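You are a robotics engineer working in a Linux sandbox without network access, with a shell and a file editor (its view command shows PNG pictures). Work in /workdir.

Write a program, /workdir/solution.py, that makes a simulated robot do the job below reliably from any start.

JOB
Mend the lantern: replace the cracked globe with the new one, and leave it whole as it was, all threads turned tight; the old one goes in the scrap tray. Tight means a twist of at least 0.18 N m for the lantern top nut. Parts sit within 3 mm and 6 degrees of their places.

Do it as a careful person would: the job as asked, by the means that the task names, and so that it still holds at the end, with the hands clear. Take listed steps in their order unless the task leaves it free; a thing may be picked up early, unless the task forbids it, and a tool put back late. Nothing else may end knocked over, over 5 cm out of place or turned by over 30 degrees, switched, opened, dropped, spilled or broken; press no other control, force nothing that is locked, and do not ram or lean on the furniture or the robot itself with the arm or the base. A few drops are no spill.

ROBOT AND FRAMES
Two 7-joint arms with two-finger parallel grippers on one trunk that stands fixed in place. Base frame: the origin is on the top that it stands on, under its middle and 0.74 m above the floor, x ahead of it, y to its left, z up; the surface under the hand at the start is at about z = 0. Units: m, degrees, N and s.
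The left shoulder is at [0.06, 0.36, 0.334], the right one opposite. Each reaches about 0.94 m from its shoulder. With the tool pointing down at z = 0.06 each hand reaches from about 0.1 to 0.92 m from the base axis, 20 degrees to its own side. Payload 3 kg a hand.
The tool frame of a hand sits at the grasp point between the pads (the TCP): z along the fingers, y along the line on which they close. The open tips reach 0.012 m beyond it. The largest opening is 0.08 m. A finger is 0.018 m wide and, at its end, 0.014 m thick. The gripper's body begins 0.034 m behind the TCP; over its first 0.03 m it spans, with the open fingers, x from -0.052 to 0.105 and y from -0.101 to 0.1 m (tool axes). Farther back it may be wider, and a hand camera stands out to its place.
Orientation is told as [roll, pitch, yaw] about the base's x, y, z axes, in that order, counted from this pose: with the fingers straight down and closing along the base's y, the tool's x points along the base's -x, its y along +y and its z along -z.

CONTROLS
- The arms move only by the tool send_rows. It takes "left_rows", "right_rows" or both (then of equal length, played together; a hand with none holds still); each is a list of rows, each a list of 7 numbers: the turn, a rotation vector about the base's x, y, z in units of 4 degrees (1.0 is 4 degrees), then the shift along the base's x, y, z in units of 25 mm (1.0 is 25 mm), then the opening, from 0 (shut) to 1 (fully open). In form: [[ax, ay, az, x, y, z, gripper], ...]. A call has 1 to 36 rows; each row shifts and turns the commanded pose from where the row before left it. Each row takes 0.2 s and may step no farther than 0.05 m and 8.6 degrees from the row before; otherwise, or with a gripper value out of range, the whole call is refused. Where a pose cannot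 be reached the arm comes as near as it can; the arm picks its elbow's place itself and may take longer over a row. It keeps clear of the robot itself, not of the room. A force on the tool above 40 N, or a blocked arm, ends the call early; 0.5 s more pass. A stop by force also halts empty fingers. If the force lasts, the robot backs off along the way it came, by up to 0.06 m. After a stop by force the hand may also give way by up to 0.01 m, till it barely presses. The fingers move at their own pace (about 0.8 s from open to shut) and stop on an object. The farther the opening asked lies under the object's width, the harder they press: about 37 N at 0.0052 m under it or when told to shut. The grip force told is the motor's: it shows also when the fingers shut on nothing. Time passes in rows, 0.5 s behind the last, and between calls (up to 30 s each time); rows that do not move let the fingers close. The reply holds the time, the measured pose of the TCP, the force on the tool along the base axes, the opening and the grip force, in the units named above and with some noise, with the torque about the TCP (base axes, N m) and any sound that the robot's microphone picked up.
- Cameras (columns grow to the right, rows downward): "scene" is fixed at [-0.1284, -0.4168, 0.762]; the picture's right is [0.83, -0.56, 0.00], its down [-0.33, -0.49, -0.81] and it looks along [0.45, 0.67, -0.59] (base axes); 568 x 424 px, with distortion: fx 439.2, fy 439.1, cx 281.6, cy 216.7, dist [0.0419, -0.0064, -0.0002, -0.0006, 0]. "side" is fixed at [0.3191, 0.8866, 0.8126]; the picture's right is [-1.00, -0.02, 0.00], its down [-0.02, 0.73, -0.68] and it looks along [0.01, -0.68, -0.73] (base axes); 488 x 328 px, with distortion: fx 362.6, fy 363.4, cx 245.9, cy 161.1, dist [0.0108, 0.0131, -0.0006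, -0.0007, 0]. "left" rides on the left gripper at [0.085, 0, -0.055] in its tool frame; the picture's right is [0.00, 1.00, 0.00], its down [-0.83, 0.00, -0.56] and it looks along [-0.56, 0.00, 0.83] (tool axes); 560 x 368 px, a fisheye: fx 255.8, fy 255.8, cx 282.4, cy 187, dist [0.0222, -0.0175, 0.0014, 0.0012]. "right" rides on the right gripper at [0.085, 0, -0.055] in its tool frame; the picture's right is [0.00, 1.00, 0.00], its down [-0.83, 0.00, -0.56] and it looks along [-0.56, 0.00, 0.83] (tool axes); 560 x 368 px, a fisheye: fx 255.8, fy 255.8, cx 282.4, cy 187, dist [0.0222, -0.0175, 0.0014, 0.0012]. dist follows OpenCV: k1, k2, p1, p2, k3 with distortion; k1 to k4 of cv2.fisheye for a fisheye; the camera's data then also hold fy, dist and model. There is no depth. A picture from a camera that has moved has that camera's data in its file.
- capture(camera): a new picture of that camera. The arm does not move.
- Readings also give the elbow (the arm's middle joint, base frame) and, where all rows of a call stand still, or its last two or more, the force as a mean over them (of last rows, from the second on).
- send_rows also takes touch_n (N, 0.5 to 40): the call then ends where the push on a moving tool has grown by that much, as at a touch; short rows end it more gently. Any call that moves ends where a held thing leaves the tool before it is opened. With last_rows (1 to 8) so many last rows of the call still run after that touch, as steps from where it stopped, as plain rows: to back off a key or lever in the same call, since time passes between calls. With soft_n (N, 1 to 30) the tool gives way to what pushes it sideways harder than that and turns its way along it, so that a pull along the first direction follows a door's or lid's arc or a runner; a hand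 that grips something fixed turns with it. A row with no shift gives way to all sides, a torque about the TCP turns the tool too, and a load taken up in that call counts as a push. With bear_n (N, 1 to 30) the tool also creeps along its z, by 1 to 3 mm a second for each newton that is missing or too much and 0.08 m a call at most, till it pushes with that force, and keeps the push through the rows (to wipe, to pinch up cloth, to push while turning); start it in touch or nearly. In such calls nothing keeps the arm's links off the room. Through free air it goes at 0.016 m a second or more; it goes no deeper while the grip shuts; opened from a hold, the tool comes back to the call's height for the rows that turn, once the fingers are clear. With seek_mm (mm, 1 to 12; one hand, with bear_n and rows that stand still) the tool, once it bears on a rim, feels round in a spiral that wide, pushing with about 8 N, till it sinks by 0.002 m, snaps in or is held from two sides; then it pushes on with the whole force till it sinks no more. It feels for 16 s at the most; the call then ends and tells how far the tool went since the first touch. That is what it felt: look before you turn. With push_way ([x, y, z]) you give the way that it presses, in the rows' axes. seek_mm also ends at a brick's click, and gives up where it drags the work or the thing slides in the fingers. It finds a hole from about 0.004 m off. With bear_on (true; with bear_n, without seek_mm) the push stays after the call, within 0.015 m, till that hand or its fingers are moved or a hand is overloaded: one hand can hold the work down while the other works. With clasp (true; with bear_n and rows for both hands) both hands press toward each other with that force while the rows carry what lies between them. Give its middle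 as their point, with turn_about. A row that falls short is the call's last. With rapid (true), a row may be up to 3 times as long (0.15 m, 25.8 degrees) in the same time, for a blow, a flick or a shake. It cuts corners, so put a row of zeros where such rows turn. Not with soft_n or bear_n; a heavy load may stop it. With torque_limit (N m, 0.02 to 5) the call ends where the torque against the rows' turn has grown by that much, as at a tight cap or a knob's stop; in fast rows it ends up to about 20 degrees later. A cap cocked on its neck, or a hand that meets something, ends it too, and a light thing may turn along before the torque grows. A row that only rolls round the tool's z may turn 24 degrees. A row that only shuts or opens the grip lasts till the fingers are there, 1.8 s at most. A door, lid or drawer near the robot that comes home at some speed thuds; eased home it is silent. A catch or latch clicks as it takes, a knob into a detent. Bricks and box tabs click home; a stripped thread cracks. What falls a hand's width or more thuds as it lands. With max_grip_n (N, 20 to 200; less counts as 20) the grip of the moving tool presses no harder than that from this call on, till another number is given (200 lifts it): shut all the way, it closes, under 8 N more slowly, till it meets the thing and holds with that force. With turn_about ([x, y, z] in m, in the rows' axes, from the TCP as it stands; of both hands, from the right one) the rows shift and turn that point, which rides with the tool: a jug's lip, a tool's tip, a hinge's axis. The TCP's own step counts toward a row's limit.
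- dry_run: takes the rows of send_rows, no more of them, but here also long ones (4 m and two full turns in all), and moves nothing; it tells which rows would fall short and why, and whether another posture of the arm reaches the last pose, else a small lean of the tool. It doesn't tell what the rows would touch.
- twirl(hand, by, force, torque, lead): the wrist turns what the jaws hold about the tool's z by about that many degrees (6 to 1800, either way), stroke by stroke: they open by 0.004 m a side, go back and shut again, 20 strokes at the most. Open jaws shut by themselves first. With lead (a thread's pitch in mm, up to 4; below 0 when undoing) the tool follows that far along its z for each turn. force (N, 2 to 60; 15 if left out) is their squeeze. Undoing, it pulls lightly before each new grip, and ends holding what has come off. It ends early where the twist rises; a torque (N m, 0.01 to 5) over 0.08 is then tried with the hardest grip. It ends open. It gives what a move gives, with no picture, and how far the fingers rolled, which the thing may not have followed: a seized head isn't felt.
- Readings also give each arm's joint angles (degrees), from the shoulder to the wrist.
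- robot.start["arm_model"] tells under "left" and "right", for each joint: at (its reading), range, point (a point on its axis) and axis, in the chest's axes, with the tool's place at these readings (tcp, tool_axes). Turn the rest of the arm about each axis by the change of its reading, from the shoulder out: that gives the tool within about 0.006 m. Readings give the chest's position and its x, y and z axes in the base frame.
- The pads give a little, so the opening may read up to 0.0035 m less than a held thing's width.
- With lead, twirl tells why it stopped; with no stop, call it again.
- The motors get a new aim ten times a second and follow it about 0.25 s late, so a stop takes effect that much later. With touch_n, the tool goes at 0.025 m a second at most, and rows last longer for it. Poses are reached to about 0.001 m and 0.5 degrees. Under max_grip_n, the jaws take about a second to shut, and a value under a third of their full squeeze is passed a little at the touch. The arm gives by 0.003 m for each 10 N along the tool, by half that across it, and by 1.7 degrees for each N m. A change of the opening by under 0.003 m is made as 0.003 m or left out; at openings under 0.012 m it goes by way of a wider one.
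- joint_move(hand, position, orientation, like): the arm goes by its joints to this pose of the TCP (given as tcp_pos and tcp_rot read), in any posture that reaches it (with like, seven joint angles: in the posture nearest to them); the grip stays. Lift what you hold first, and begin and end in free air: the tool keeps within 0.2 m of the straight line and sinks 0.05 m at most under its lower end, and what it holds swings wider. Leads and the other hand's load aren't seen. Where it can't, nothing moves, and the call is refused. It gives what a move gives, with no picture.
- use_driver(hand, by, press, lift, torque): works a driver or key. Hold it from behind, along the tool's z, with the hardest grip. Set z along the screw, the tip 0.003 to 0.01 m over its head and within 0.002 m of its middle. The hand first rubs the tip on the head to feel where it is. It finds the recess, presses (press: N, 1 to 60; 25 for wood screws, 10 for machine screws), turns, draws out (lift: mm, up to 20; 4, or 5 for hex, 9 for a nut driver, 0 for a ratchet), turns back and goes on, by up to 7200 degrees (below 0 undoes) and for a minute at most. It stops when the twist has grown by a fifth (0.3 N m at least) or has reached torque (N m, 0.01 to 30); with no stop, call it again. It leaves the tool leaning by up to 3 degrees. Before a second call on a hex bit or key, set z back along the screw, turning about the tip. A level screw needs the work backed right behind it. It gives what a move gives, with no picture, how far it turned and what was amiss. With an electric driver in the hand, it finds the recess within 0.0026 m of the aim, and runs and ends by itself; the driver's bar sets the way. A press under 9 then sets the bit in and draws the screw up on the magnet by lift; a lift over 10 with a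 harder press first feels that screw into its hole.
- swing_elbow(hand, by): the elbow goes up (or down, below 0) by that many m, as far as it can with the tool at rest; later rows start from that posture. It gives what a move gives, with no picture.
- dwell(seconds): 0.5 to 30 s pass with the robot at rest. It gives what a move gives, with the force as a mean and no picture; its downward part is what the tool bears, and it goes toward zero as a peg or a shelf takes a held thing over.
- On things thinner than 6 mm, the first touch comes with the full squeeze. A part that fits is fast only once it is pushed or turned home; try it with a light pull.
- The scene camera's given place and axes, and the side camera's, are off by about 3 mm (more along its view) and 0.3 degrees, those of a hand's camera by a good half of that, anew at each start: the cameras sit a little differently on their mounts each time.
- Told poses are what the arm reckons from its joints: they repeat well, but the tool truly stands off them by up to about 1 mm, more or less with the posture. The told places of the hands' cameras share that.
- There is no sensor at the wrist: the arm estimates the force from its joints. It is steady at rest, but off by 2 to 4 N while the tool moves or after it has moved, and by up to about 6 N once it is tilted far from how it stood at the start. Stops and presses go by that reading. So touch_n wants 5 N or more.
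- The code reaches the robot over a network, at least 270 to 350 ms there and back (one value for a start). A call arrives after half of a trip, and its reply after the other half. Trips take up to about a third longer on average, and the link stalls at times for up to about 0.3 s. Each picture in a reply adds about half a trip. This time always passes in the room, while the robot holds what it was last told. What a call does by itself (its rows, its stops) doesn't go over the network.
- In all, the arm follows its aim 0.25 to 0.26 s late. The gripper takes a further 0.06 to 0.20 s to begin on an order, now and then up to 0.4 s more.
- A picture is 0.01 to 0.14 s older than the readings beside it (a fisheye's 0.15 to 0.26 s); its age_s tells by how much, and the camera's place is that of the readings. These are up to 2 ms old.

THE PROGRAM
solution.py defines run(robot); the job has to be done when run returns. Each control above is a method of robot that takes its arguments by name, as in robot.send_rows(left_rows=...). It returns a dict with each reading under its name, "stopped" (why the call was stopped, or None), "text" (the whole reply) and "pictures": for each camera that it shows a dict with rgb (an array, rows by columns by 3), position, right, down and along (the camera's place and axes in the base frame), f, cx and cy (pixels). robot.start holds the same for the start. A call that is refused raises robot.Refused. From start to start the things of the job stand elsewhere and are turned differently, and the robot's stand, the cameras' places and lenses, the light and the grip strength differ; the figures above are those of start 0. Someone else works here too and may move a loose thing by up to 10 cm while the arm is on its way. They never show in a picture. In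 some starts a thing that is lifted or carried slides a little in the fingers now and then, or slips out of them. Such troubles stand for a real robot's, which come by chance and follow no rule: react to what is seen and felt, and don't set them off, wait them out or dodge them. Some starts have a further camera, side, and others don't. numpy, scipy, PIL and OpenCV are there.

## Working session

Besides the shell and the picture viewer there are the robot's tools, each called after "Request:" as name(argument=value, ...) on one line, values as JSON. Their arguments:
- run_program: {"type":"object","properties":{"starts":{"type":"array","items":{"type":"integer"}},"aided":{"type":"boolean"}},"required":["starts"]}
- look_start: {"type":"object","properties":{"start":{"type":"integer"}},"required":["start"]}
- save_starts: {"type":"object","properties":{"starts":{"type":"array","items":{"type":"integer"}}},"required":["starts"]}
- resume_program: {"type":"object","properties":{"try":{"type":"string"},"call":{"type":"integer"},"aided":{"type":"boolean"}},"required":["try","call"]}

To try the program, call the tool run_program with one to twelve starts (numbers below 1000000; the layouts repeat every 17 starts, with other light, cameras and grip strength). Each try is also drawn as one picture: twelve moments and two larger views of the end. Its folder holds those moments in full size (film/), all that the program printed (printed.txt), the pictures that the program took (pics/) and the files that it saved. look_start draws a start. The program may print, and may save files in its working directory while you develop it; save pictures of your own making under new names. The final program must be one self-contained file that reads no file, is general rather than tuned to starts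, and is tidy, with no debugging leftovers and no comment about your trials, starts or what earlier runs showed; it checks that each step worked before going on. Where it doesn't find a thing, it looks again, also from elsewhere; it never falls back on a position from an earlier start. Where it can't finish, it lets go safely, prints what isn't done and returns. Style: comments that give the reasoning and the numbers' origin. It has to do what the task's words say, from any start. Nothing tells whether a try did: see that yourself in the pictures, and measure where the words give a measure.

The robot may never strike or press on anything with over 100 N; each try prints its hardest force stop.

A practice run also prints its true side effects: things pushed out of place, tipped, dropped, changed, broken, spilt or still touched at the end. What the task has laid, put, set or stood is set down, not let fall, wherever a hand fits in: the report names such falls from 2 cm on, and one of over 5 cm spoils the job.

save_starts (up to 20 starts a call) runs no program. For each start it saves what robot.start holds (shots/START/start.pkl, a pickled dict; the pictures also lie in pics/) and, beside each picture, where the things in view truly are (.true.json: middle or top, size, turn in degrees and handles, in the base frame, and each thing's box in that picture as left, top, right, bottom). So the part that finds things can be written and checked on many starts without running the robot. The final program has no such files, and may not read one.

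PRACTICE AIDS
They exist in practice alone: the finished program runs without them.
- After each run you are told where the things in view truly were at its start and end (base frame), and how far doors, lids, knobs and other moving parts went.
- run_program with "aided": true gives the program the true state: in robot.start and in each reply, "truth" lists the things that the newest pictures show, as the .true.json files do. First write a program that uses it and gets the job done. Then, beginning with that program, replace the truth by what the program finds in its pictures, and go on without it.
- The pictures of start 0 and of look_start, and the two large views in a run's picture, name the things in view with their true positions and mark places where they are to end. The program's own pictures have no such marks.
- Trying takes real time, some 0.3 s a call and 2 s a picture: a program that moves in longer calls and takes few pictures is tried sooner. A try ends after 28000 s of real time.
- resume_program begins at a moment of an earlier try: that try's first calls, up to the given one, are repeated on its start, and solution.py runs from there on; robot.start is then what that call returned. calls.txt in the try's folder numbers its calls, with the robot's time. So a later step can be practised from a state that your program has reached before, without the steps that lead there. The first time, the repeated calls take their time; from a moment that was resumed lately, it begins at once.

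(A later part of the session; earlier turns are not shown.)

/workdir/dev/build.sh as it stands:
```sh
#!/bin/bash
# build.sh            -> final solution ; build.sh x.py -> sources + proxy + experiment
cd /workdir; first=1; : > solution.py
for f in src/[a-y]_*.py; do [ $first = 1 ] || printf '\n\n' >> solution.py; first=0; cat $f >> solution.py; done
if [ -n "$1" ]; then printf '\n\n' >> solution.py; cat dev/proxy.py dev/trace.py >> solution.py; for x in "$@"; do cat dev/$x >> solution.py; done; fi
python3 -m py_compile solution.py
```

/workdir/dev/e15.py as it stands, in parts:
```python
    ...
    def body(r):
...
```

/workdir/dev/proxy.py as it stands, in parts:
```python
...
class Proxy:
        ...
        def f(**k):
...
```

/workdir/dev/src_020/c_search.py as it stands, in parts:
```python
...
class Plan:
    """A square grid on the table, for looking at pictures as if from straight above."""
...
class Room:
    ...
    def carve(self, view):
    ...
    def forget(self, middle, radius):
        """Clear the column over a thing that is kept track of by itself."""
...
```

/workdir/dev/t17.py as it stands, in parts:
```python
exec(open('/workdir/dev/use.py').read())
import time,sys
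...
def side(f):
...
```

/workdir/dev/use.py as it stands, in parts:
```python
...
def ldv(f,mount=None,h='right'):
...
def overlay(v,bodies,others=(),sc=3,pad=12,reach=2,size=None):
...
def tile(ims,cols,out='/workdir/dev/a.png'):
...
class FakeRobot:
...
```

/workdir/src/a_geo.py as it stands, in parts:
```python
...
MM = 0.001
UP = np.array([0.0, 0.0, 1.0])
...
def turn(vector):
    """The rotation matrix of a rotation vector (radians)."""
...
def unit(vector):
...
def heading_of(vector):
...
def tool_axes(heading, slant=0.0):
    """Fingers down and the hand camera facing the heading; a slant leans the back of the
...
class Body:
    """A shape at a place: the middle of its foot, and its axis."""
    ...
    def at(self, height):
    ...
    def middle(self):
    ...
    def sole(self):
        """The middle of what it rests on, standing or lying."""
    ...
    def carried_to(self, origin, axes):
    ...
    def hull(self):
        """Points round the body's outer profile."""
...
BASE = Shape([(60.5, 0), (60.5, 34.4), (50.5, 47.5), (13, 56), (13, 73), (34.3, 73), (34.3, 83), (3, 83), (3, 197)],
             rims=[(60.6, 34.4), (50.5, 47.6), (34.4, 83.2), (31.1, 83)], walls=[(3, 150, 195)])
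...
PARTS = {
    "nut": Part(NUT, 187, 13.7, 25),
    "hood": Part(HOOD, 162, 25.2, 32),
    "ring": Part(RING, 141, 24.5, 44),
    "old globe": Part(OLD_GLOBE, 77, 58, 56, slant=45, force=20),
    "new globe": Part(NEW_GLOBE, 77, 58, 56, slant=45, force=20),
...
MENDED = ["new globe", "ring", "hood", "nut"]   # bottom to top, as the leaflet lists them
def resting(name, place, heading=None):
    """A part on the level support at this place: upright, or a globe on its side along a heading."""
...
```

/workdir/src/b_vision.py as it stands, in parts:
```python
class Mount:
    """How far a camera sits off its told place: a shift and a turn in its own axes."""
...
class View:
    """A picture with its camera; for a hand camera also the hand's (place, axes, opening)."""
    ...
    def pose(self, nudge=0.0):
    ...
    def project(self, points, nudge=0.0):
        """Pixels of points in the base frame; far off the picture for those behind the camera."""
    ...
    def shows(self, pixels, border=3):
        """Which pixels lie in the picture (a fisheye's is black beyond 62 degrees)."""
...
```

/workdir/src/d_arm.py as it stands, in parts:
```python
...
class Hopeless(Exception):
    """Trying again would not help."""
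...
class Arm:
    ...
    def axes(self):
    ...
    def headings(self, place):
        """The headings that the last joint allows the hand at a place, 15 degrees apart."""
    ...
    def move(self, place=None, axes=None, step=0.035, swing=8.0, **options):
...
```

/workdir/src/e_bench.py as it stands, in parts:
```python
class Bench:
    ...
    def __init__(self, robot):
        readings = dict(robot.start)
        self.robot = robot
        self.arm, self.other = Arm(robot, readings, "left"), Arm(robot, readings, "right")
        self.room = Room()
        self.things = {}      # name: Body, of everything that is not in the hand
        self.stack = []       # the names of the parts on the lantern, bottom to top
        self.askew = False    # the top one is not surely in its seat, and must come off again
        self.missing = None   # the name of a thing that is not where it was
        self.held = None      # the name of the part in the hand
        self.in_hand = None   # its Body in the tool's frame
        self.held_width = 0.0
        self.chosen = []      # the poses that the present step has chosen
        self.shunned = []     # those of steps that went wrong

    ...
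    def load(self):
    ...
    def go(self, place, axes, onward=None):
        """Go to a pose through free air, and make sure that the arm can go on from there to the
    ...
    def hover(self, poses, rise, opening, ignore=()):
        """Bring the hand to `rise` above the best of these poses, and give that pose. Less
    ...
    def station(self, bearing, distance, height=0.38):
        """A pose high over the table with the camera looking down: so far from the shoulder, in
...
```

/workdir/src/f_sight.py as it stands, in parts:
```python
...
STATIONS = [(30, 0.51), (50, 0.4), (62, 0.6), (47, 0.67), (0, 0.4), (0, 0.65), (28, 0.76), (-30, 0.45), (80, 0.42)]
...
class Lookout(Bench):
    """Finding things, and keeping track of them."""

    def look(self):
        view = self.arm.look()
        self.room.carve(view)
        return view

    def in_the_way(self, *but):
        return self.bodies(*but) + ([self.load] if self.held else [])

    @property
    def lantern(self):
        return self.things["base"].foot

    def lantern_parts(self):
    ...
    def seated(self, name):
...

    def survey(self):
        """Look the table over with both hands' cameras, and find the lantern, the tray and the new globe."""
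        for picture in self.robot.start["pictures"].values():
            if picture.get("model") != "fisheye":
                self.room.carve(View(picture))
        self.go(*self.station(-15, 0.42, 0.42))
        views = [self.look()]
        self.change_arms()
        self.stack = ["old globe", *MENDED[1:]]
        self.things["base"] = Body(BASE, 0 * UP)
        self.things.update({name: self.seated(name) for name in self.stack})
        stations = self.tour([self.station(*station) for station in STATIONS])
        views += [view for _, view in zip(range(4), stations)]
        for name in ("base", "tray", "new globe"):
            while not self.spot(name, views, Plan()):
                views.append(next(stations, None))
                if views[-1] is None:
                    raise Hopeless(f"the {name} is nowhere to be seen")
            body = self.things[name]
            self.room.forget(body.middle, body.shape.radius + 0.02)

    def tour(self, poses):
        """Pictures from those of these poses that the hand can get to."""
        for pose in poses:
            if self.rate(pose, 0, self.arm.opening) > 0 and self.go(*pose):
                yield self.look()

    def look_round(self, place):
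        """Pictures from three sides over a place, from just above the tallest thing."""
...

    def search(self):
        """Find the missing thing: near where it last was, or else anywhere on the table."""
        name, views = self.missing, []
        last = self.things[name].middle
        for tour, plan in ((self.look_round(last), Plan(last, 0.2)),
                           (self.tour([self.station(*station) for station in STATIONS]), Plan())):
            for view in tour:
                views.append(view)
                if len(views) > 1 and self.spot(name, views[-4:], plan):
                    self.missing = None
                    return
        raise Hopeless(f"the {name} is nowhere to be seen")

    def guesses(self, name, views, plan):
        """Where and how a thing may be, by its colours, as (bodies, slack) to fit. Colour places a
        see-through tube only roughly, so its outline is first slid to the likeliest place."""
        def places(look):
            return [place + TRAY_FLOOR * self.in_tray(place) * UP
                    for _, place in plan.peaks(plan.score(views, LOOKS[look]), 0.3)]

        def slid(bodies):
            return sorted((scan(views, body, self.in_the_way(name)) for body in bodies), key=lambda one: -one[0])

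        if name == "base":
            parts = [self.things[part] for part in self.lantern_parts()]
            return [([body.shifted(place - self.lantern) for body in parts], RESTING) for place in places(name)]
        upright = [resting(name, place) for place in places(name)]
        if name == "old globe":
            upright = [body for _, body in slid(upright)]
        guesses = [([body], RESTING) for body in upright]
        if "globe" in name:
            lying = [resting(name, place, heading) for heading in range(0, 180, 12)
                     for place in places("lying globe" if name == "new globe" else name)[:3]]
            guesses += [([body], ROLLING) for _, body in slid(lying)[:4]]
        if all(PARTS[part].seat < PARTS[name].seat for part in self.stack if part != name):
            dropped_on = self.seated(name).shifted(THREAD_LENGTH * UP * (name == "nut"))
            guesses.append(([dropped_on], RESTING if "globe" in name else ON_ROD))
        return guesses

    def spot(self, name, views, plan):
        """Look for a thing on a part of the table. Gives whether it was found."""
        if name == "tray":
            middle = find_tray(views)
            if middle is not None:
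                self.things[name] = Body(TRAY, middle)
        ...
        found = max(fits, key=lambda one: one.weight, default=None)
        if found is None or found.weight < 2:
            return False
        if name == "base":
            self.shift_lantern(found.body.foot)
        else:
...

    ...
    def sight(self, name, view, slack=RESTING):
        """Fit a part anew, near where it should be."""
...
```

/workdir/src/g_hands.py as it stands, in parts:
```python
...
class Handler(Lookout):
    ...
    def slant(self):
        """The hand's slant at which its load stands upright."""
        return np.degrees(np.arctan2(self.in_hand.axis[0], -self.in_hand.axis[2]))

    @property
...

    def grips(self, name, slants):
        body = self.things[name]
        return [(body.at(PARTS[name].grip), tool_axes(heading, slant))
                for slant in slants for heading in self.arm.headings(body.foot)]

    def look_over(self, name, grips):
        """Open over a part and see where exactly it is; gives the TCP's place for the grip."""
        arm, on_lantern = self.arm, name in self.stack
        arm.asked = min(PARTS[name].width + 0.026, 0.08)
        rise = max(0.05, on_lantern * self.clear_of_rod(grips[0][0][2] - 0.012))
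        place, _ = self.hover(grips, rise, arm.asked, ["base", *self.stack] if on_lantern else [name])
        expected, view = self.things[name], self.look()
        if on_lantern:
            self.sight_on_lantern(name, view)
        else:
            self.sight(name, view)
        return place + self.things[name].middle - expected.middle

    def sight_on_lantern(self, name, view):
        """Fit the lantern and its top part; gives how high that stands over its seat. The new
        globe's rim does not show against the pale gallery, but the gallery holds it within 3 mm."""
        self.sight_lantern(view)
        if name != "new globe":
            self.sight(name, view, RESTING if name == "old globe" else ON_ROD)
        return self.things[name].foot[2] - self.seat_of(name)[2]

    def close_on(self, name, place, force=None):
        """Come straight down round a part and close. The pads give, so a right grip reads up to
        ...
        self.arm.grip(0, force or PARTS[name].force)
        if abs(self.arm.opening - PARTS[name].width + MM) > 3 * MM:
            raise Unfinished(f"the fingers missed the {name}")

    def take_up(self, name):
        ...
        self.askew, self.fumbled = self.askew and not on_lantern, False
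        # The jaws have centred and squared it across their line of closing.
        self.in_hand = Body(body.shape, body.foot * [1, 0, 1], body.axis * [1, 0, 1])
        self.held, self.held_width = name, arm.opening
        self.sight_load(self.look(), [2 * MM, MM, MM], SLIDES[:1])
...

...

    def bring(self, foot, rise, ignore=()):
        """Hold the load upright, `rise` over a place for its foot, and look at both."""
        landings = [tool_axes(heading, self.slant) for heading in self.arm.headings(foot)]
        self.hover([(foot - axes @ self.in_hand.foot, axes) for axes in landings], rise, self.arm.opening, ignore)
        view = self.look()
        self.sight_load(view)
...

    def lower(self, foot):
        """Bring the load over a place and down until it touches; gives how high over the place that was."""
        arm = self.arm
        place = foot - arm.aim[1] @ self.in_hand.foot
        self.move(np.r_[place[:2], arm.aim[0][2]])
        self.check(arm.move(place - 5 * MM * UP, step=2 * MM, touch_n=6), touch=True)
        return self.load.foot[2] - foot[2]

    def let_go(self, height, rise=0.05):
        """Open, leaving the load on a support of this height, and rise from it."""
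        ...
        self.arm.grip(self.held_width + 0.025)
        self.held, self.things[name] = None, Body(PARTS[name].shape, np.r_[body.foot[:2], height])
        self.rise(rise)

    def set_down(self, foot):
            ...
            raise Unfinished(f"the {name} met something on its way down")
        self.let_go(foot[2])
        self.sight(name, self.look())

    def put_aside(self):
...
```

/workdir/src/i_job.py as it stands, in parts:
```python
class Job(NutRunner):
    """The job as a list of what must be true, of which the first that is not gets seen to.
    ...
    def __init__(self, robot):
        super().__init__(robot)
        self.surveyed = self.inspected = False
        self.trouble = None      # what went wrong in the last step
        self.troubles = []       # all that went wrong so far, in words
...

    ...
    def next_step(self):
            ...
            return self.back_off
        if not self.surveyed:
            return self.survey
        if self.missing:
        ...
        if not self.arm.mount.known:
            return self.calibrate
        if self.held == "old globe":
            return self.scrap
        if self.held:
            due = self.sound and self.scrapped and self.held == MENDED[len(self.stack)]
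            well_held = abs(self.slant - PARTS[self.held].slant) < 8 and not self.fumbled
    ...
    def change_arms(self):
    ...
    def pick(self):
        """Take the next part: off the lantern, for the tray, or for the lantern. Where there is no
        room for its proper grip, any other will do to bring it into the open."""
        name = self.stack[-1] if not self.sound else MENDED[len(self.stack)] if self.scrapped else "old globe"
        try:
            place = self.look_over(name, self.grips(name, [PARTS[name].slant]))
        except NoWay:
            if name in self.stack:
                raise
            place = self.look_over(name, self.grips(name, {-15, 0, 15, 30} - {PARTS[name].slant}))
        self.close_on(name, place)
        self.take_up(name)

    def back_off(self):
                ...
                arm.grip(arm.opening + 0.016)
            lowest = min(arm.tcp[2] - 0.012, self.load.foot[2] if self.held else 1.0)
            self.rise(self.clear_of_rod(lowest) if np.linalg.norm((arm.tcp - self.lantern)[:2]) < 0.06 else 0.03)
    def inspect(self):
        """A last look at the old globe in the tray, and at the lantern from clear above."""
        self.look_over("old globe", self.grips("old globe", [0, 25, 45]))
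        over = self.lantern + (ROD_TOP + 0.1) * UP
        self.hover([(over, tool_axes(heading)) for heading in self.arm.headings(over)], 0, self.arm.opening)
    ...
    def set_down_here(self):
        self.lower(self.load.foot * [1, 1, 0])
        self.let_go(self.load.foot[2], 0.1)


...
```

```bash
cd /workdir; cat > dev/t18.py <<'E'
exec(open('/workdir/dev/t17.py').read().split("if __name__")[0])
run='018_start12'
fs=sorted(glob.glob(f'/workdir/runs/{run}/v*.pkl')); V=[ldv(f,None,side(f)) for f in fs]; T=V[-1].truth
print([side(f) for f in fs], T['new globe'])
b=resting('new globe',np.array(T['new globe']['centre'])*[1,1,0],79)
ims=[]
for v in V:
    px=v.project(b.middle[None])[0]; print(px, v.pose()[0])
    if v.shows(px[None])[0]:
        ims.append(overlay(v,[b],size=400,pad=10))
        p=v.project(b.hull()); lo=np.maximum(p.min(0)-10,0).astype(int); hi=(p.max(0)+10).astype(int); im=v.rgb[lo[1]:hi[1],lo[0]:hi[0],::-1].astype(np.uint8); sc=400/max(im.shape[:2]); ims.append(cv2.resize(im,None,fx=sc,fy=sc,interpolation=cv2.INTER_CUBIC))
tile(ims,4)
E
python3 dev/t18.py
```

```text
['left', 'right', 'right', 'right', 'right', 'right', 'right', 'right'] {'name': 'new globe', 'centre': [0.486, 0.175, 0.028], 'size': [0.056, 0.056, 0.07], 'yaw': -11.0, 'tilt': 90, 'foot_top_z': [-0.007, 0.063]}
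[142.36 156.14] [0.42 0.46 0.51]
[408.39 247.85] [ 0.46 -0.13  0.47]
[290.14 321.97] [ 0.28 -0.09  0.47]
[214.   224.82] [0.32 0.13 0.47]
[508.06 196.2 ] [ 0.41 -0.36  0.47]
[507.96  91.37] [ 0.66 -0.36  0.47]
[530.97  57.82] [ 0.41 -0.56  0.47]
[128.48 270.1 ] [0.12 0.   0.47]
```

View /workdir/dev/a.png

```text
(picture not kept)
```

```bash
cd /workdir; cat > dev/t19.py <<'E'
exec(open('/workdir/dev/t17.py').read().split("if __name__")[0])
from multiprocessing import Pool
def one(s):
    run='023_start%d'%s
    F=pickle.load(open(f'/workdir/runs/{run}/fits.pkl','rb')); m=Mount(); cal=[f for f in F if np.any(f['mount'])][0]; m.error=cal['mount']
    j=Job(FakeRobot(pickle.load(open(f'/workdir/shots/{s%17}/start.pkl','rb'))))
    fs=sorted(glob.glob(f'/workdir/runs/{run}/v*.pkl'))[1:5]; V=[ldv(f,m,side(f)) for f in fs]; T=V[-1].truth
    j.stack=["old globe", *MENDED[1:]]; j.things["base"]=Body(BASE,np.array(T['gas lantern base']['centre'])*[1,1,0]); j.things.update({n:j.seated(n) for n in j.stack})
    out=[run,side('/workdir/runs/%s/v%04d.pkl'%(run,cal['views'][0]))]
    for c in (2,3,4):
        W.clear(); ok=j.spot('new globe',V[:c],Plan()); j.things.pop('new globe',None); true=np.array(T['new globe']['centre'])
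        d=[np.linalg.norm((f.body.middle-true)[:2])*1e3 for f in W]
        out.append('%d: right %.1f wrong %.1f'%(c,max([f.weight for f,x in zip(W,d) if x<=12 and not f.body.lying],default=-9),max([f.weight for f,x in zip(W,d) if x>12 or f.body.lying],default=-9)))
    return ' | '.join(out)
if __name__=='__main__':
    with Pool(4) as p: print(*p.map(one,(34,35,36,38,39,40,41,42,43,44,45,48)),sep='\n')
E
nproc; OMP_NUM_THREADS=1 python3 dev/t19.py
```

```text
2
023_start34 | right | 2: right 0.0 wrong 0.8 | 3: right 2.9 wrong 0.8 | 4: right 4.2 wrong -0.0
023_start35 | right | 2: right 0.0 wrong 1.2 | 3: right 4.5 wrong 0.6 | 4: right 4.5 wrong 0.6
023_start36 | right | 2: right 4.5 wrong 0.4 | 3: right 5.7 wrong 0.8 | 4: right 4.7 wrong 1.1
023_start38 | right | 2: right 0.0 wrong -0.0 | 3: right 0.0 wrong -0.0 | 4: right 4.2 wrong 0.6
023_start39 | right | 2: right 3.8 wrong 0.5 | 3: right 5.2 wrong 1.2 | 4: right 6.4 wrong 0.2
023_start40 | right | 2: right 0.0 wrong -0.0 | 3: right 3.2 wrong 0.0 | 4: right 2.8 wrong 0.8
023_start41 | right | 2: right 0.0 wrong 0.0 | 3: right 3.2 wrong 0.0 | 4: right 2.4 wrong 0.0
023_start42 | right | 2: right 4.4 wrong 1.5 | 3: right 5.4 wrong 0.0 | 4: right 4.9 wrong 1.4
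023_start43 | right | 2: right 4.6 wrong 0.7 | 3: right 5.7 wrong 0.0 | 4: right 5.7 wrong 0.6
023_start44 | right | 2: right 0.0 wrong 0.7 | 3: right 0.0 wrong 0.8 | 4: right 0.0 wrong 0.0
023_start45 | right | 2: right 0.0 wrong -0.0 | 3: right 0.0 wrong -0.0 | 4: right 3.9 wrong 0.6
023_start48 | right | 2: right 0.0 wrong -0.0 | 3: right 4.4 wrong 0.4 | 4: right 4.7 wrong 0.5
```

```bash
cd /workdir; rm -rf dev/src_026; cp -r src dev/src_026; python3 - <<'E'
import re
def sub(f,a,b):
    s=open(f).read(); assert s.count(a)==1,(f,a,s.count(a)); open(f,'w').write(s.replace(a,b))
f='src/f_sight.py'
s=open(f).read()
a=s.index('    def survey(self):'); b=s.index('    def tour(self, poses):')
s=s[:a]+'''    def survey(self):
        """Look the table over with both hands' cameras, and find the lantern and the tray."""
        for picture in self.robot.start["pictures"].values():
            if picture.get("model") != "fisheye":
                self.room.carve(View(picture))
        self.go(*self.station(-15, 0.42, 0.42))
        views = [self.look()]
        self.change_arms()
        self.stack = ["old globe", *MENDED[1:]]
        self.things["base"] = Body(BASE, 0 * UP)
        self.things.update({name: self.seated(name) for name in self.stack})
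        self.find("base", views)
        self.find("tray", views)
        self.overview = views

'''+s[b:]
a=s.index('    def search(self):'); b=s.index('    def guesses(self')
s=s[:a]+'''    def find(self, name, views):
        """Find a thing anywhere, in the last five of these pictures; station after station adds one."""
        stations = self.tour([self.station(*station) for station in STATIONS])
        while len(views) < 5 or not self.spot(name, views[-5:], Plan(), afar=True):
            views.append(next(stations, None))
            if views[-1] is None:
                raise Hopeless(f"the {name} is nowhere to be seen")
        self.room.forget(self.things[name].middle, self.things[name].shape.radius + 0.02)

    def search(self):
        """Find the missing thing: near where it last was, or else anywhere on the table."""
        last = self.things[self.missing].middle
        views = list(self.look_round(last))
        if not (views and self.spot(self.missing, views, Plan(last, 0.2))):
            self.find(self.missing, [])
        self.missing = None

'''+s[b:]
open(f,'w').write(s)
sub(f,'''    def spot(self, name, views, plan):
        """Look for a thing on a part of the table. Gives whether it was found."""''','''    def spot(self, name, views, plan, afar=False):
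        """Look for a thing on a part of the table; gives whether it was found. Clutter reaches
        a weight of about 1.5 at most, so what shows only faintly from afar gets a closer look."""''')
sub(f,'''        if found is None or found.weight < 2:
            return False
''','''        if found and afar and 0.8 < found.weight < 3:
            return self.spot(name, views + list(self.look_round(found.body.middle)), Plan(found.body.middle, 0.1))
        if found is None or found.weight < 2:
            return False
''')
sub(f,'''    """Finding things, and keeping track of them."""

''','''    """Finding things, and keeping track of them."""

    def __init__(self, robot):
        super().__init__(robot)
        self.overview = []   # the first pictures of the whole table

''')
f='src/i_job.py'
sub(f,'''        self.surveyed = self.inspected = False
''','''        self.inspected = False
''')
sub(f,'''        if not self.surveyed:
''','''        if not self.overview:
''')
sub(f,'''            return self.calibrate
''','''            return self.calibrate
        if "new globe" not in (*self.things, self.held):
            return self.find_new_globe
''')
sub(f,'''    def survey(self):
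        super().survey()
        self.surveyed = True
''','''    def find_new_globe(self):
        """Its faint outline takes a calibrated camera; nothing is undone before it is found."""
        self.find("new globe", self.overview)
''')
sub(f,'''        if self.held == "old globe":
            return self.scrap
        if self.held:
''','''        if self.held == "old globe":
            return self.scrap if self.slant > -20 else self.put_aside   # any lower, the camera would meet the rim
        if self.held:
''')
sub(f,'''        """Take the next part: off the lantern, for the tray, or for the lantern. Where there is no
        room for its proper grip, any other will do to bring it into the open."""
        name = self.stack[-1] if not self.sound else MENDED[len(self.stack)] if self.scrapped else "old globe"
        try:
            place = self.look_over(name, self.grips(name, [PARTS[name].slant]))
        except NoWay:
            if name in self.stack:
                raise
            place = self.look_over(name, self.grips(name, {-15, 0, 15, 30} - {PARTS[name].slant}))
''','''        """Take the next part: off the lantern, for the tray, or for the lantern. Where there is no
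        room for its proper grip, any other will do to bring it into the open."""
        name = self.stack[-1] if not self.sound else MENDED[len(self.stack)] if self.scrapped else "old globe"
        try:
            place = self.look_over(name, self.proper_grips(name))
        except NoWay:
            if name in self.stack:
                raise
            list(self.look_round(self.things[name].middle))   # shows how much room there truly is
            place = self.look_over(name, self.other_grips(name))
''')
sub(f,'''        self.look_over("old globe", self.grips("old globe", [0, 25, 45]))
''','''        self.look_over("old globe", self.grips("old globe", [0, 25, 45]))
''')
sub(f,'''        self.lower(self.load.foot * [1, 1, 0])
        self.let_go(self.load.foot[2], 0.1)
''','''        self.lower(self.load.sole * [1, 1, 0])
        self.let_go(self.load.sole[2], 0.1)
''')
sub(f,"self.load.foot[2] if self.held else 1.0)","self.load.sole[2] if self.held else 1.0)")
f='src/g_hands.py'
sub(f,'''        """The hand's slant at which its load stands upright."""
        return np.degrees(np.arctan2(self.in_hand.axis[0], -self.in_hand.axis[2]))
''','''        """The hand's slant at which its load stands upright; a tube held by its ends lies at any."""
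        x, y, z = self.in_hand.axis
        return 0.0 if y > 0.7 else np.degrees(np.arctan2(x, -z))
''')
sub(f,'''    def grips(self, name, slants):
        body = self.things[name]
        return [(body.at(PARTS[name].grip), tool_axes(heading, slant))
                for slant in slants for heading in self.arm.headings(body.foot)]
''','''    def grips(self, name, slants):
        """Poses for the hand round a standing part, from all sides."""
        place = self.things[name].sole + PARTS[name].grip * UP
        return [(place, tool_axes(heading, slant)) for slant in slants for heading in self.arm.headings(place)]

    def proper_grips(self, name):
        """A lying globe is taken near either end with the hand leaning over that end. A quarter turn
        then stands it up, and at 48 degrees the hand has as much room over the table before as after."""
        body = self.things[name]
        if not body.lying:
            return self.grips(name, [PARTS[name].slant])
        return [(body.middle + (PARTS[name].grip - body.shape.height / 2) * way, tool_axes(heading_of(way), 48))
                for way in (body.axis, -body.axis)]

    def other_grips(self, name):
        """Grips that need less room. A lying globe is then taken by the rims of its two ends."""
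        body = self.things[name]
        if not body.lying:
            return self.grips(name, {-15, 0, 15, 30} - {PARTS[name].slant})
        turns = [tool_axes(heading_of(body.axis) + side, slant) for side in (-90, 90) for slant in (0, 25, 45)]
        return [(body.middle - 26 * MM * axes[:, 2], axes) for axes in turns]

    def width_across(self, name, axes):
        """A part's width between jaws with these axes."""
        body = self.things[name]
        return body.shape.height if abs(body.axis @ axes[:, 1]) > 0.7 else PARTS[name].width
''')
sub(f,'''        place, _ = self.hover(grips, rise, arm.asked, ["base", *self.stack] if on_lantern else [name])
        expected, view = self.things[name], self.look()
        if on_lantern:
            self.sight_on_lantern(name, view)
        else:
            self.sight(name, view)
        return place + self.things[name].middle - expected.middle
''','''        place, axes = self.hover(grips, rise, arm.asked, ["base", *self.stack] if on_lantern else [name])
        expected, view = self.things[name], self.look()
        if on_lantern:
            self.sight_on_lantern(name, view)
        else:
            self.sight(name, view)
        body, spin = self.things[name], np.eye(3)
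        if body.lying:
            spin = turn(np.radians(heading_of(body.axis) - heading_of(expected.axis)) * UP)
            self.move(axes=spin @ axes)
        return body.middle + spin @ (place - expected.middle)
''')
sub(f,"if abs(self.arm.opening - PARTS[name].width + MM) > 3 * MM:","if abs(self.arm.opening - self.width_across(name, self.arm.axes) + MM) > 3 * MM:")
sub(f,'''        # The jaws have centred and squared it across their line of closing.
        self.in_hand = Body(body.shape, body.foot * [1, 0, 1], body.axis * [1, 0, 1])
''','''        # The jaws have centred it and squared it to their line of closing. A tube's top is the end at the palm.
        by_ends = abs(body.axis[1]) > 0.7
        axis = np.eye(3)[1] if by_ends else -np.sign(body.axis[2]) * unit(body.axis * [1, 0, 1])
        self.in_hand = Body(body.shape, body.middle * [1, 0, 1] - body.shape.height / 2 * axis, axis)
''')
sub(f,'''        """Hold the load upright, `rise` over a place for its foot, and look at both."""
        landings = [tool_axes(heading, self.slant) for heading in self.arm.headings(foot)]
        self.hover([(foot - axes @ self.in_hand.foot, axes) for axes in landings], rise, self.arm.opening, ignore)
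''','''        """Hold the load as it is to rest, `rise` over a place for it, and look at both."""
        landings = [tool_axes(heading, self.slant) for heading in self.arm.headings(foot)]
        self.hover([(self.landing(foot, axes), axes) for axes in landings], rise, self.arm.opening, ignore)
''')
sub(f,'''    def bring(self, foot''','''    def landing(self, foot, axes):
        """Where the TCP is when the load rests on a place."""
        return foot - self.in_hand.carried_to(0 * UP, axes).sole

    def bring(self, foot''')
sub(f,"place = foot - arm.aim[1] @ self.in_hand.foot","place = self.landing(foot, arm.aim[1])")
sub(f,"return self.load.foot[2] - foot[2]","return self.load.sole[2] - foot[2]")
sub(f,'''        self.held, self.things[name] = None, Body(PARTS[name].shape, np.r_[body.foot[:2], height])
''','''        self.held = None
        self.things[name] = resting(name, np.r_[body.sole[:2], height], heading_of(body.axis) if body.lying else None)
''')
sub(f,'''        self.let_go(foot[2])
''','''        self.let_go(foot[2], 0.05 if self.slant > -20 else 0.12)   # a low camera has to get over the rim to see it
''')
E
python3 dev/lint.py; cat dev/e15.py; ls dev/e*.py
```

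```text
def run(robot):
    def body(r):
        st=dict(r.start); st['arm_model']=ARM; a=Arm(r,st,'right'); a.asked=0
        def rep(tag):
            a.look(); T=r.truth; n=T.get('lantern top nut'); b=T.get('gas lantern base')
            if n and b: r.log('R',tag,'z %.1f'%(a.tcp[2]*1e3),'F',a.reading('force'),'Mz',a.reading('moment')[2],'w %.1f'%(a.opening*1e3),'nut',n['yaw'],'base',b['centre'],b['yaw'],b['tilt'],'hood',T['lantern hood']['yaw'],'rel',(n['yaw']-b['yaw'])%360)
        rep("grip"); a.bear(PRESS); aim=a.aim; rep("press"); a.aim=aim
        for i in range(16):
            aim=a.aim; a.send([[0,0,2,0,0,0,0]],True); aim=a.aim; rep('turn %d'%(8*i+8)); a.aim=aim
    traced(robot,body)
dev/e1.py
dev/e10.py
dev/e11.py
dev/e12.py
dev/e13.py
dev/e14.py
dev/e15.py
dev/e2.py
dev/e3.py
dev/e4.py
dev/e5.py
dev/e6.py
dev/e7.py
dev/e8.py
dev/e8x.py
dev/e9.py
```

```bash
cd /workdir; cat > dev/e16.py <<'E'
# only the new globe: the lantern is left as it is
class _Stop(Exception): pass
_f=Job.find_new_globe
def _fng(s):
    _f(s); s.stack=[]; Job.scrapped=True
Job.find_new_globe=_fng
def _seat(s):
    s.put_aside(); print('reached seat'); raise _Stop()
Job.seat=_seat
E
dev/build.sh full.py e16.py
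```

```text
(no output)
```

Request:
run_program(starts=[29,44], aided=true)

```text
start 29: the program ran to its end; ended at 234 s after 173 calls; force stops 0; side effects: none; picture: runs/027_start29/film.png
truly, at the start (base frame, m): gas lantern base middle [0.194, 0.135, 0.099], turned -149.0 degrees; new globe middle [0.486, 0.175, 0.028], turned -11.0 degrees; vent ring middle [0.194, 0.135, 0.152], turned -150.0 degrees; lantern hood middle [0.194, 0.135, 0.175], turned -149.0 degrees; lantern top nut middle [0.194, 0.135, 0.193], turned -149.0 degrees; cracked globe middle [0.194, 0.135, 0.112], turned -150.0 degrees; scrap tray top [0.27, -0.16, 0.004], turned -90.0 degrees; leaflet middle [0.605, 0.242, 0.133], turned -81.0 degrees
truly, at the end (base frame, m): gas lantern base middle [0.194, 0.135, 0.099], turned -149.0 degrees; new globe middle [0.373, 0.055, 0.035], turned 63.0 degrees; vent ring middle [0.194, 0.135, 0.152], turned -150.0 degrees; lantern hood middle [0.194, 0.135, 0.175], turned -149.0 degrees; lantern top nut middle [0.194, 0.135, 0.193], turned -149.0 degrees; cracked globe middle [0.194, 0.135, 0.112], turned -150.0 degrees; scrap tray top [0.27, -0.16, 0.004], turned -90.0 degrees; scrap tray middle [0.27, -0.16, 0.015], turned -90.0 degrees; leaflet middle [0.605, 0.242, 0.133], turned -81.0 degrees
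reached seat
EXC _Stop()

start 44: the program ran to its end; ended at 158 s after 122 calls; force stops 0; side effects: none; picture: runs/027_start44/film.png
truly, at the start (base frame, m): gas lantern base middle [0.31, 0.141, 0.099], turned -71.0 degrees; new globe middle [0.245, 0.342, 0.035], turned -81.0 degrees; vent ring middle [0.31, 0.141, 0.152], turned -71.0 degrees; lantern hood middle [0.31, 0.141, 0.174], turned -71.0 degrees; lantern top nut middle [0.31, 0.141, 0.193], turned -71.0 degrees; cracked globe middle [0.31, 0.141, 0.112], turned -71.0 degrees; scrap tray top [0.27, -0.06, 0.004], turned -90.0 degrees; leaflet middle [0.611, 0.326, 0.133], turned -90.0 degrees
truly, at the end (base frame, m): gas lantern base middle [0.31, 0.141, 0.099], turned -71.0 degrees; new globe middle [0.51, -0.06, 0.035], turned -123.0 degrees; vent ring middle [0.31, 0.141, 0.152], turned -71.0 degrees; lantern hood middle [0.31, 0.141, 0.174], turned -71.0 degrees; lantern top nut middle [0.31, 0.141, 0.193], turned -71.0 degrees; cracked globe middle [0.31, 0.141, 0.112], turned -71.0 degrees; scrap tray top [0.27, -0.06, 0.004], turned -90.0 degrees; scrap tray middle [0.27, -0.06, 0.015], turned -90.0 degrees; potted parsley middle [0.629, -0.378, 0.121], turned -69.0 degrees; leaflet middle [0.611, 0.326, 0.133], turned -90.0 degrees
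reached seat
EXC _Stop()
```

```bash
cd /workdir; T='new' python3 dev/short.py 027_start29 'STEP|GLOBE|LOWER|capture' | cut -c1-170 | grep -v "^[0-9]* *$" | awk '!/fit/ || ++n>0' | tail -70; T=new python3 dev/short.py 027_start44 'STEP' | cut -c1-100
```

```text
STEP survey left held None stack [] trouble None {}
5 new: (486, 175, 28, -11, 90)
12 new: (486, 175, 28, -11, 90)
16 new: (486, 175, 28, -11, 90)
20 new: (486, 175, 28, -11, 90)
24 new: (486, 175, 28, -11, 90)
STEP calibrate right held None stack [old globe, ring, hood, nut] trouble None {base: [194.6, 136.3, -1.0], old globe: [194.6, 136.3, 76.0], ring: [194.6, 136.3, 140.0], 
32 new: (486, 175, 28, -11, 90)
38 new: (486, 175, 28, -11, 90)
45 new: (486, 175, 28, -11, 90)
52 new: (486, 175, 28, -11, 90)
56 new: (486, 175, 28, -11, 90)
60 new: (486, 175, 28, -11, 90)
65 new: (486, 175, 28, -11, 90)
STEP _fng right held None stack [old globe, ring, hood, nut] trouble None {base: [194.3, 134.6, 0.1], old globe: [194.3, 134.6, 77.1], ring: [194.3, 134.6, 141.1], hood: 
 fit [NEW_GLOBE] dof 3 share 0.47 30 at [ 628.34 -626.58 0.01] d [-6.66 -4.08 0.01] 
 fit [LYING_GLOBE] dof 4 share 0.59 232 at [484.06 138.02 27.92] d [ 1.71 1.33 -0.08] tilt [10.31 56.36]
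 fit [LYING_GLOBE] dof 4 share 0.58 232 at [484.26 138.01 27.88] d [-0.08 0.31 -0.12] tilt [10.08 56.4 ]
 fit [LYING_GLOBE] dof 4 share 0.59 232 at [484.2 138.02 27.88] d [ 0.36 -0.67 -0.12] tilt [10.12 56.39]
 fit [LYING_GLOBE] dof 4 share 0.57 232 at [483.88 138.02 27.96] d [ 3.7 -1.19 -0.04] tilt [10.55 56.32]
72 new: (486, 175, 28, -11, 90)
79 new: (486, 175, 28, -11, 90)
85 new: (486, 175, 28, -11, 90)
 fit [LYING_GLOBE] dof 4 share 0.55 492 at [485.16 138.56 27. ] d [ 0.46 0.42 -1. ] tilt [ 9.87 56.44]
 fit [LYING_GLOBE] dof 4 share 0.54 494 at [483.1 139.09 26.67] d [-1.09 -0.05 -1.33] tilt [ 8.01 56.73]
 fit [LYING_GLOBE] dof 4 share 0.55 496 at [482.74 139.14 26.56] d [ 0.05 -1. -1.44] tilt [ 8.15 56.71]
 fit [LYING_GLOBE] dof 4 share 0.55 492 at [485.29 138.48 27.04] d [ 4.75 -1.18 -0.96] tilt [10. 56.42]
STEP pick right held None stack [] trouble None {base: [194.3, 134.6, 0.1], old globe: [194.3, 134.6, 77.1], ring: [194.3, 134.6, 141.1], hood: [194.3, 134.6, 162.1], nut
89 new: (486, 175, 28, -11, 90)
93 new: (486, 175, 28, -11, 90)
99 new: (486, 175, 28, -11, 90)
107 new: (486, 175, 28, -11, 90)
 fit [LYING_GLOBE] dof 4 share 0.97 144 at [480.53 139.02 27.63] d [-2.21 -0.12 1.07] tilt [10.53 56.32]
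112 new: (486, 174, 28, -10, 90)
 fit [LYING_GLOBE] dof 3 share 0.96 154 at [492.99 207.44 27.96] d [-0.48 -0.35 0.29] tilt [-10.67 -56.29]
STEP put_aside right held new globe stack [] trouble None {base: [194.3, 134.6, 0.1], old globe: [194.3, 134.6, 77.1], ring: [194.3, 134.6, 141.1], hood: [194.3, 134.6, 1
120 new: (374, 56, 58, -6, 90)
 fit [LYING_GLOBE] dof 3 share 0.86 155 at [379.08 89.35 58.93] d [-0.02 -0.73 1.08] tilt [ -7.18 -56.84]
LOWER new globe 0.7 in_hand [ 0.15 -33.84 24.19]
125 new: (368, 56, 28, -7, 90)
 fit [LYING_GLOBE] dof 4 share 0.91 154 at [373.54 90.11 28.28] d [-5.23 1. 0.28] tilt [ -7.01 -56.86]
STEP pick right held None stack [] trouble None {base: [194.3, 134.6, 0.1], old globe: [194.3, 134.6, 77.1], ring: [194.3, 134.6, 141.1], hood: [194.3, 134.6, 162.1], nut
132 new: (368, 56, 28, -7, 90)
 fit [LYING_GLOBE] dof 4 share 0.89 158 at [373.38 90.62 28.03] d [-0.16 0.51 -0.25] tilt [ -7.03 -56.86]
137 new: (369, 56, 28, -7, 90)
 fit [LYING_GLOBE] dof 3 share 0.93 172 at [365.91 20.96 27.69] d [ 0.61 -0.13 -0.34] tilt [ 6.83 56.89]
STEP put_aside right held new globe stack [] trouble None {base: [194.3, 134.6, 0.1], old globe: [194.3, 134.6, 77.1], ring: [194.3, 134.6, 141.1], hood: [194.3, 134.6, 1
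146 new: (374, 54, 65, 64, 180)
 fit [LYING_GLOBE] dof 3 share 0.68 162 at [374.08 53.82 30.97] d [ 0.27 -0.42 1.06] tilt [ 0.41 -0.25]
 fit [LYING_GLOBE] dof 3 share 0.43 182 at [374.19 54.82 26. ] d [0.38 0.58 0.08] tilt [ 0.41 -0.25]
 fit [LYING_GLOBE] dof 3 share 0.56 166 at [372.94 57.89 29.76] d [-0.33 -0.32 -0.16] tilt [ 0.41 -0.25]
 fit [LYING_GLOBE] dof 3 share 0.68 162 at [374.08 53.82 30.97] d [-0.27 3.54 1.06] tilt [ 0.41 -0.25]
 fit [LYING_GLOBE] dof 3 share 0.62 162 at [372.43 59.7 27.52] d [-0.84 1.49 1.6 ] tilt [ 0.41 -0.25]
 fit [LYING_GLOBE] dof 3 share 0.41 176 at [374.17 54.5 27.71] d [-0.17 4.22 1.79] tilt [ 0.41 -0.25]
LOWER new globe 0.7 in_hand [38.88 -0.83 42.67]
151 new: (373, 55, 35, 64, 180)
 fit [NEW_GLOBE] dof 3 share 1.00 87 at [373.66 54.51 0.18] d [ 0.41 -0.33 0.18] 
STEP pick right held None stack [] trouble None {base: [194.3, 134.6, 0.1], old globe: [194.3, 134.6, 77.1], ring: [194.3, 134.6, 141.1], hood: [194.3, 134.6, 162.1], nut
158 new: (373, 55, 35, 64, 180)
 fit [NEW_GLOBE] dof 3 share 1.00 82 at [373.71 54.93 0.1 ] d [ 0.05 0.42 -0.08] 
162 new: (374, 55, 35, 63, 180)
 fit [NEW_GLOBE] dof 3 share 1.00 82 at [374.41 54.64 0.38] d [ 0.47 -0.19 0.29] tilt [ 0.13 -0.05]
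STEP _seat right held new globe stack [] trouble None {base: [194.3, 134.6, 0.1], old globe: [194.3, 134.6, 77.1], ring: [194.3, 134.6, 141.1], hood: [194.3, 134.6, 162.1
168 new: (374, 55, 65, 63, 180)
 fit [NEW_GLOBE] dof 3 share 1.00 82 at [374.6 54.67 29.88] d [ 0.19 0.03 -0.11] tilt [ 0.13 -0.05]
LOWER new globe -0.1 in_hand [-40.57 -0.67 40.78]
173 new: (373, 55, 35, 63, 180)
 fit [NEW_GLOBE] dof 3 share 1.00 82 at [373.65 54.26 0.16] d [-0.41 -0.59 0.16] 
STEP survey left held None stack [] trouble None {}
STEP calibrate right held None stack [old globe, ring, hood, nut] trouble None {base: [309.6, 142.5,
STEP _fng right held None stack [old globe, ring, hood, nut] trouble None {base: [308.7, 141.7, 0.9]
STEP pick right held None stack [] trouble None {base: [308.7, 141.7, 0.9], old globe: [308.7, 141.7
STEP put_aside right held new globe stack [] trouble None {base: [308.7, 141.7, 0.9], old globe: [30
STEP pick right held None stack [] trouble None {base: [308.7, 141.7, 0.9], old globe: [308.7, 141.7
STEP _seat right held new globe stack [] trouble None {base: [308.7, 141.7, 0.9], old globe: [308.7,
```

View /workdir/runs/027_start29/film.png

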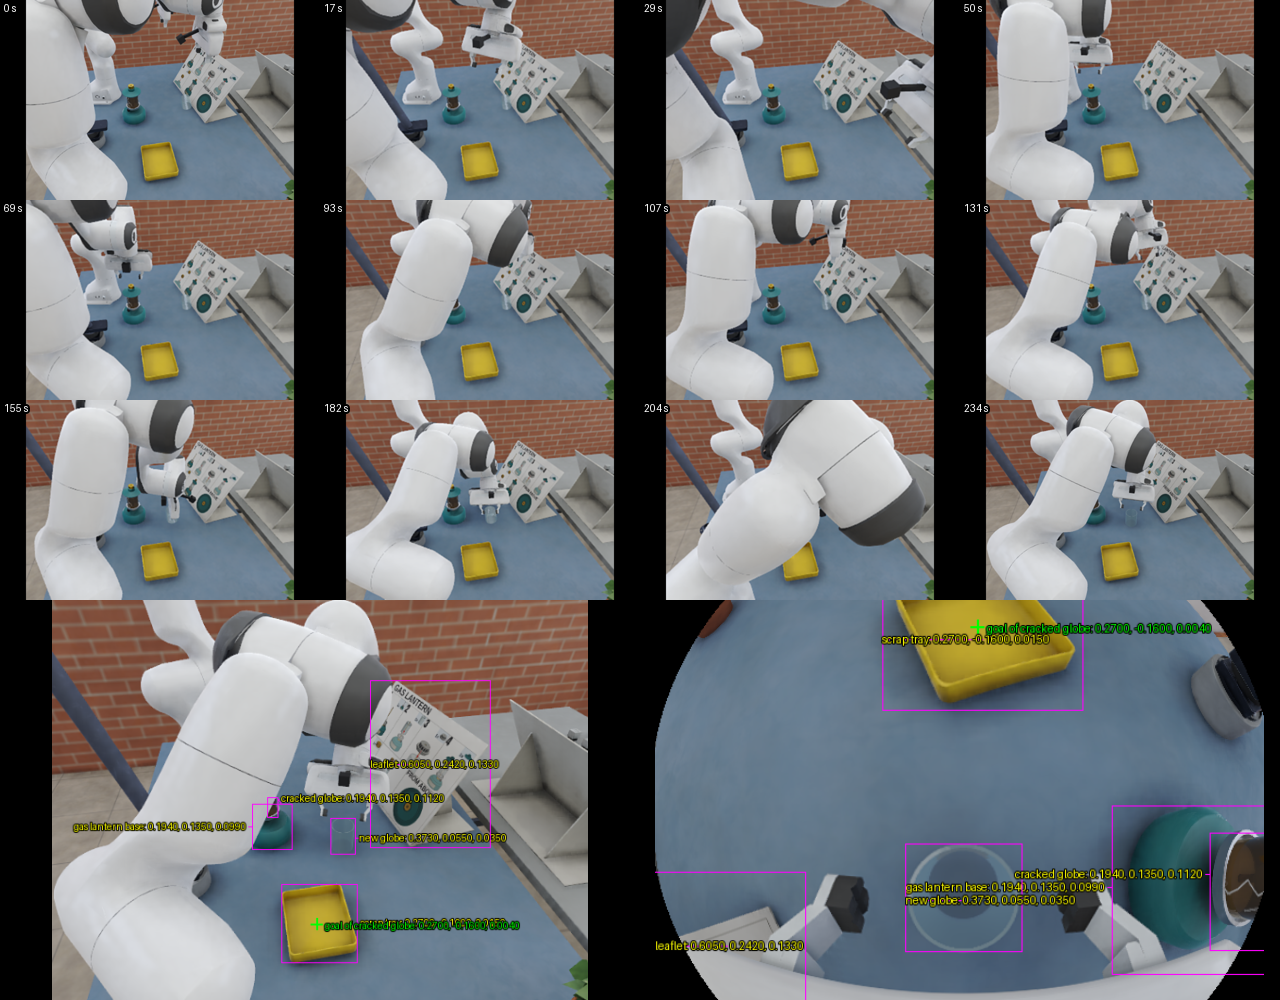

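```bash
cd /workdir; cat > dev/t20.py <<'E'
exec(open('/workdir/dev/use.py').read())
def crop(run,n,half=0.055):
    v=ldv(f'/workdir/runs/{run}/v{n:04d}.pkl'); c=np.array(v.truth['new globe']['centre']); p=v.project(c[None])[0]; r=half*256/np.linalg.norm(c-v.pose()[0])*1.15
    M=np.array([[250/r,0,250-p[0]*250/r],[0,250/r,250-p[1]*250/r]]); im=cv2.warpAffine(v.rgb[:,:,::-1].astype(np.uint8),M,(500,500),flags=cv2.INTER_CUBIC)
    cv2.putText(im,f'{run} {n} tilt {v.truth["new globe"]["tilt"]}',(5,20),0,0.6,(0,255,255),1); return im
fs=sorted(glob.glob('/workdir/runs/027_start44/v*.pkl'))
tile([crop('027_start29',n) for n in (112,132,137,146,162)]+[crop('027_start44',int(fs[-3][-8:-4]))],3)
E
python3 dev/t20.py
```

```text
(no output)
```

View /workdir/dev/a.png

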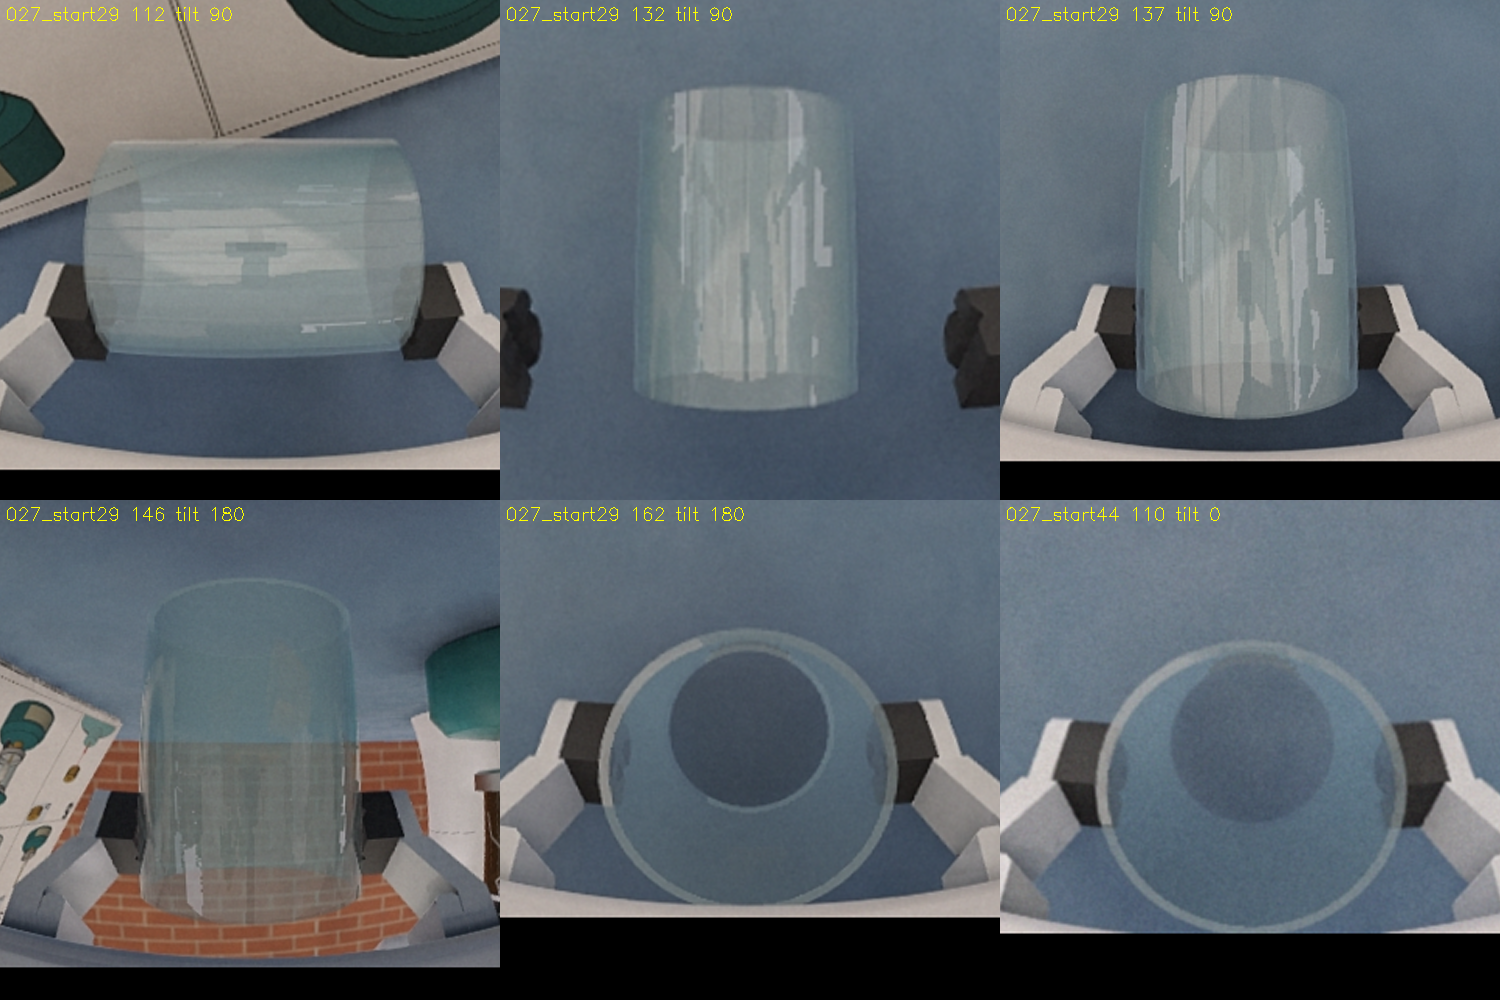

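```bash
cd /workdir; python3 - <<'E'
f='src/a_geo.py'; s=open(f).read()
doc='''"""Mend the gas lantern: undo the top nut, lift off the hood, the vent ring and the cracked globe,
stand that in the scrap tray, build the lantern up again round the new globe and tighten the nut.

One arm does the work while the other keeps out of its way. The parts are solids of revolution:
each is found by its colour and then placed to a fraction of a millimetre by fitting its outline
to the hand camera's pictures. Lengths are in metres and angles in degrees, unless noted.
"""
'''
if not s.startswith('"""'): open(f,'w').write(doc+s)
E
dev/build.sh full.py; python3 dev/lint.py
```

```text
(no output)
```

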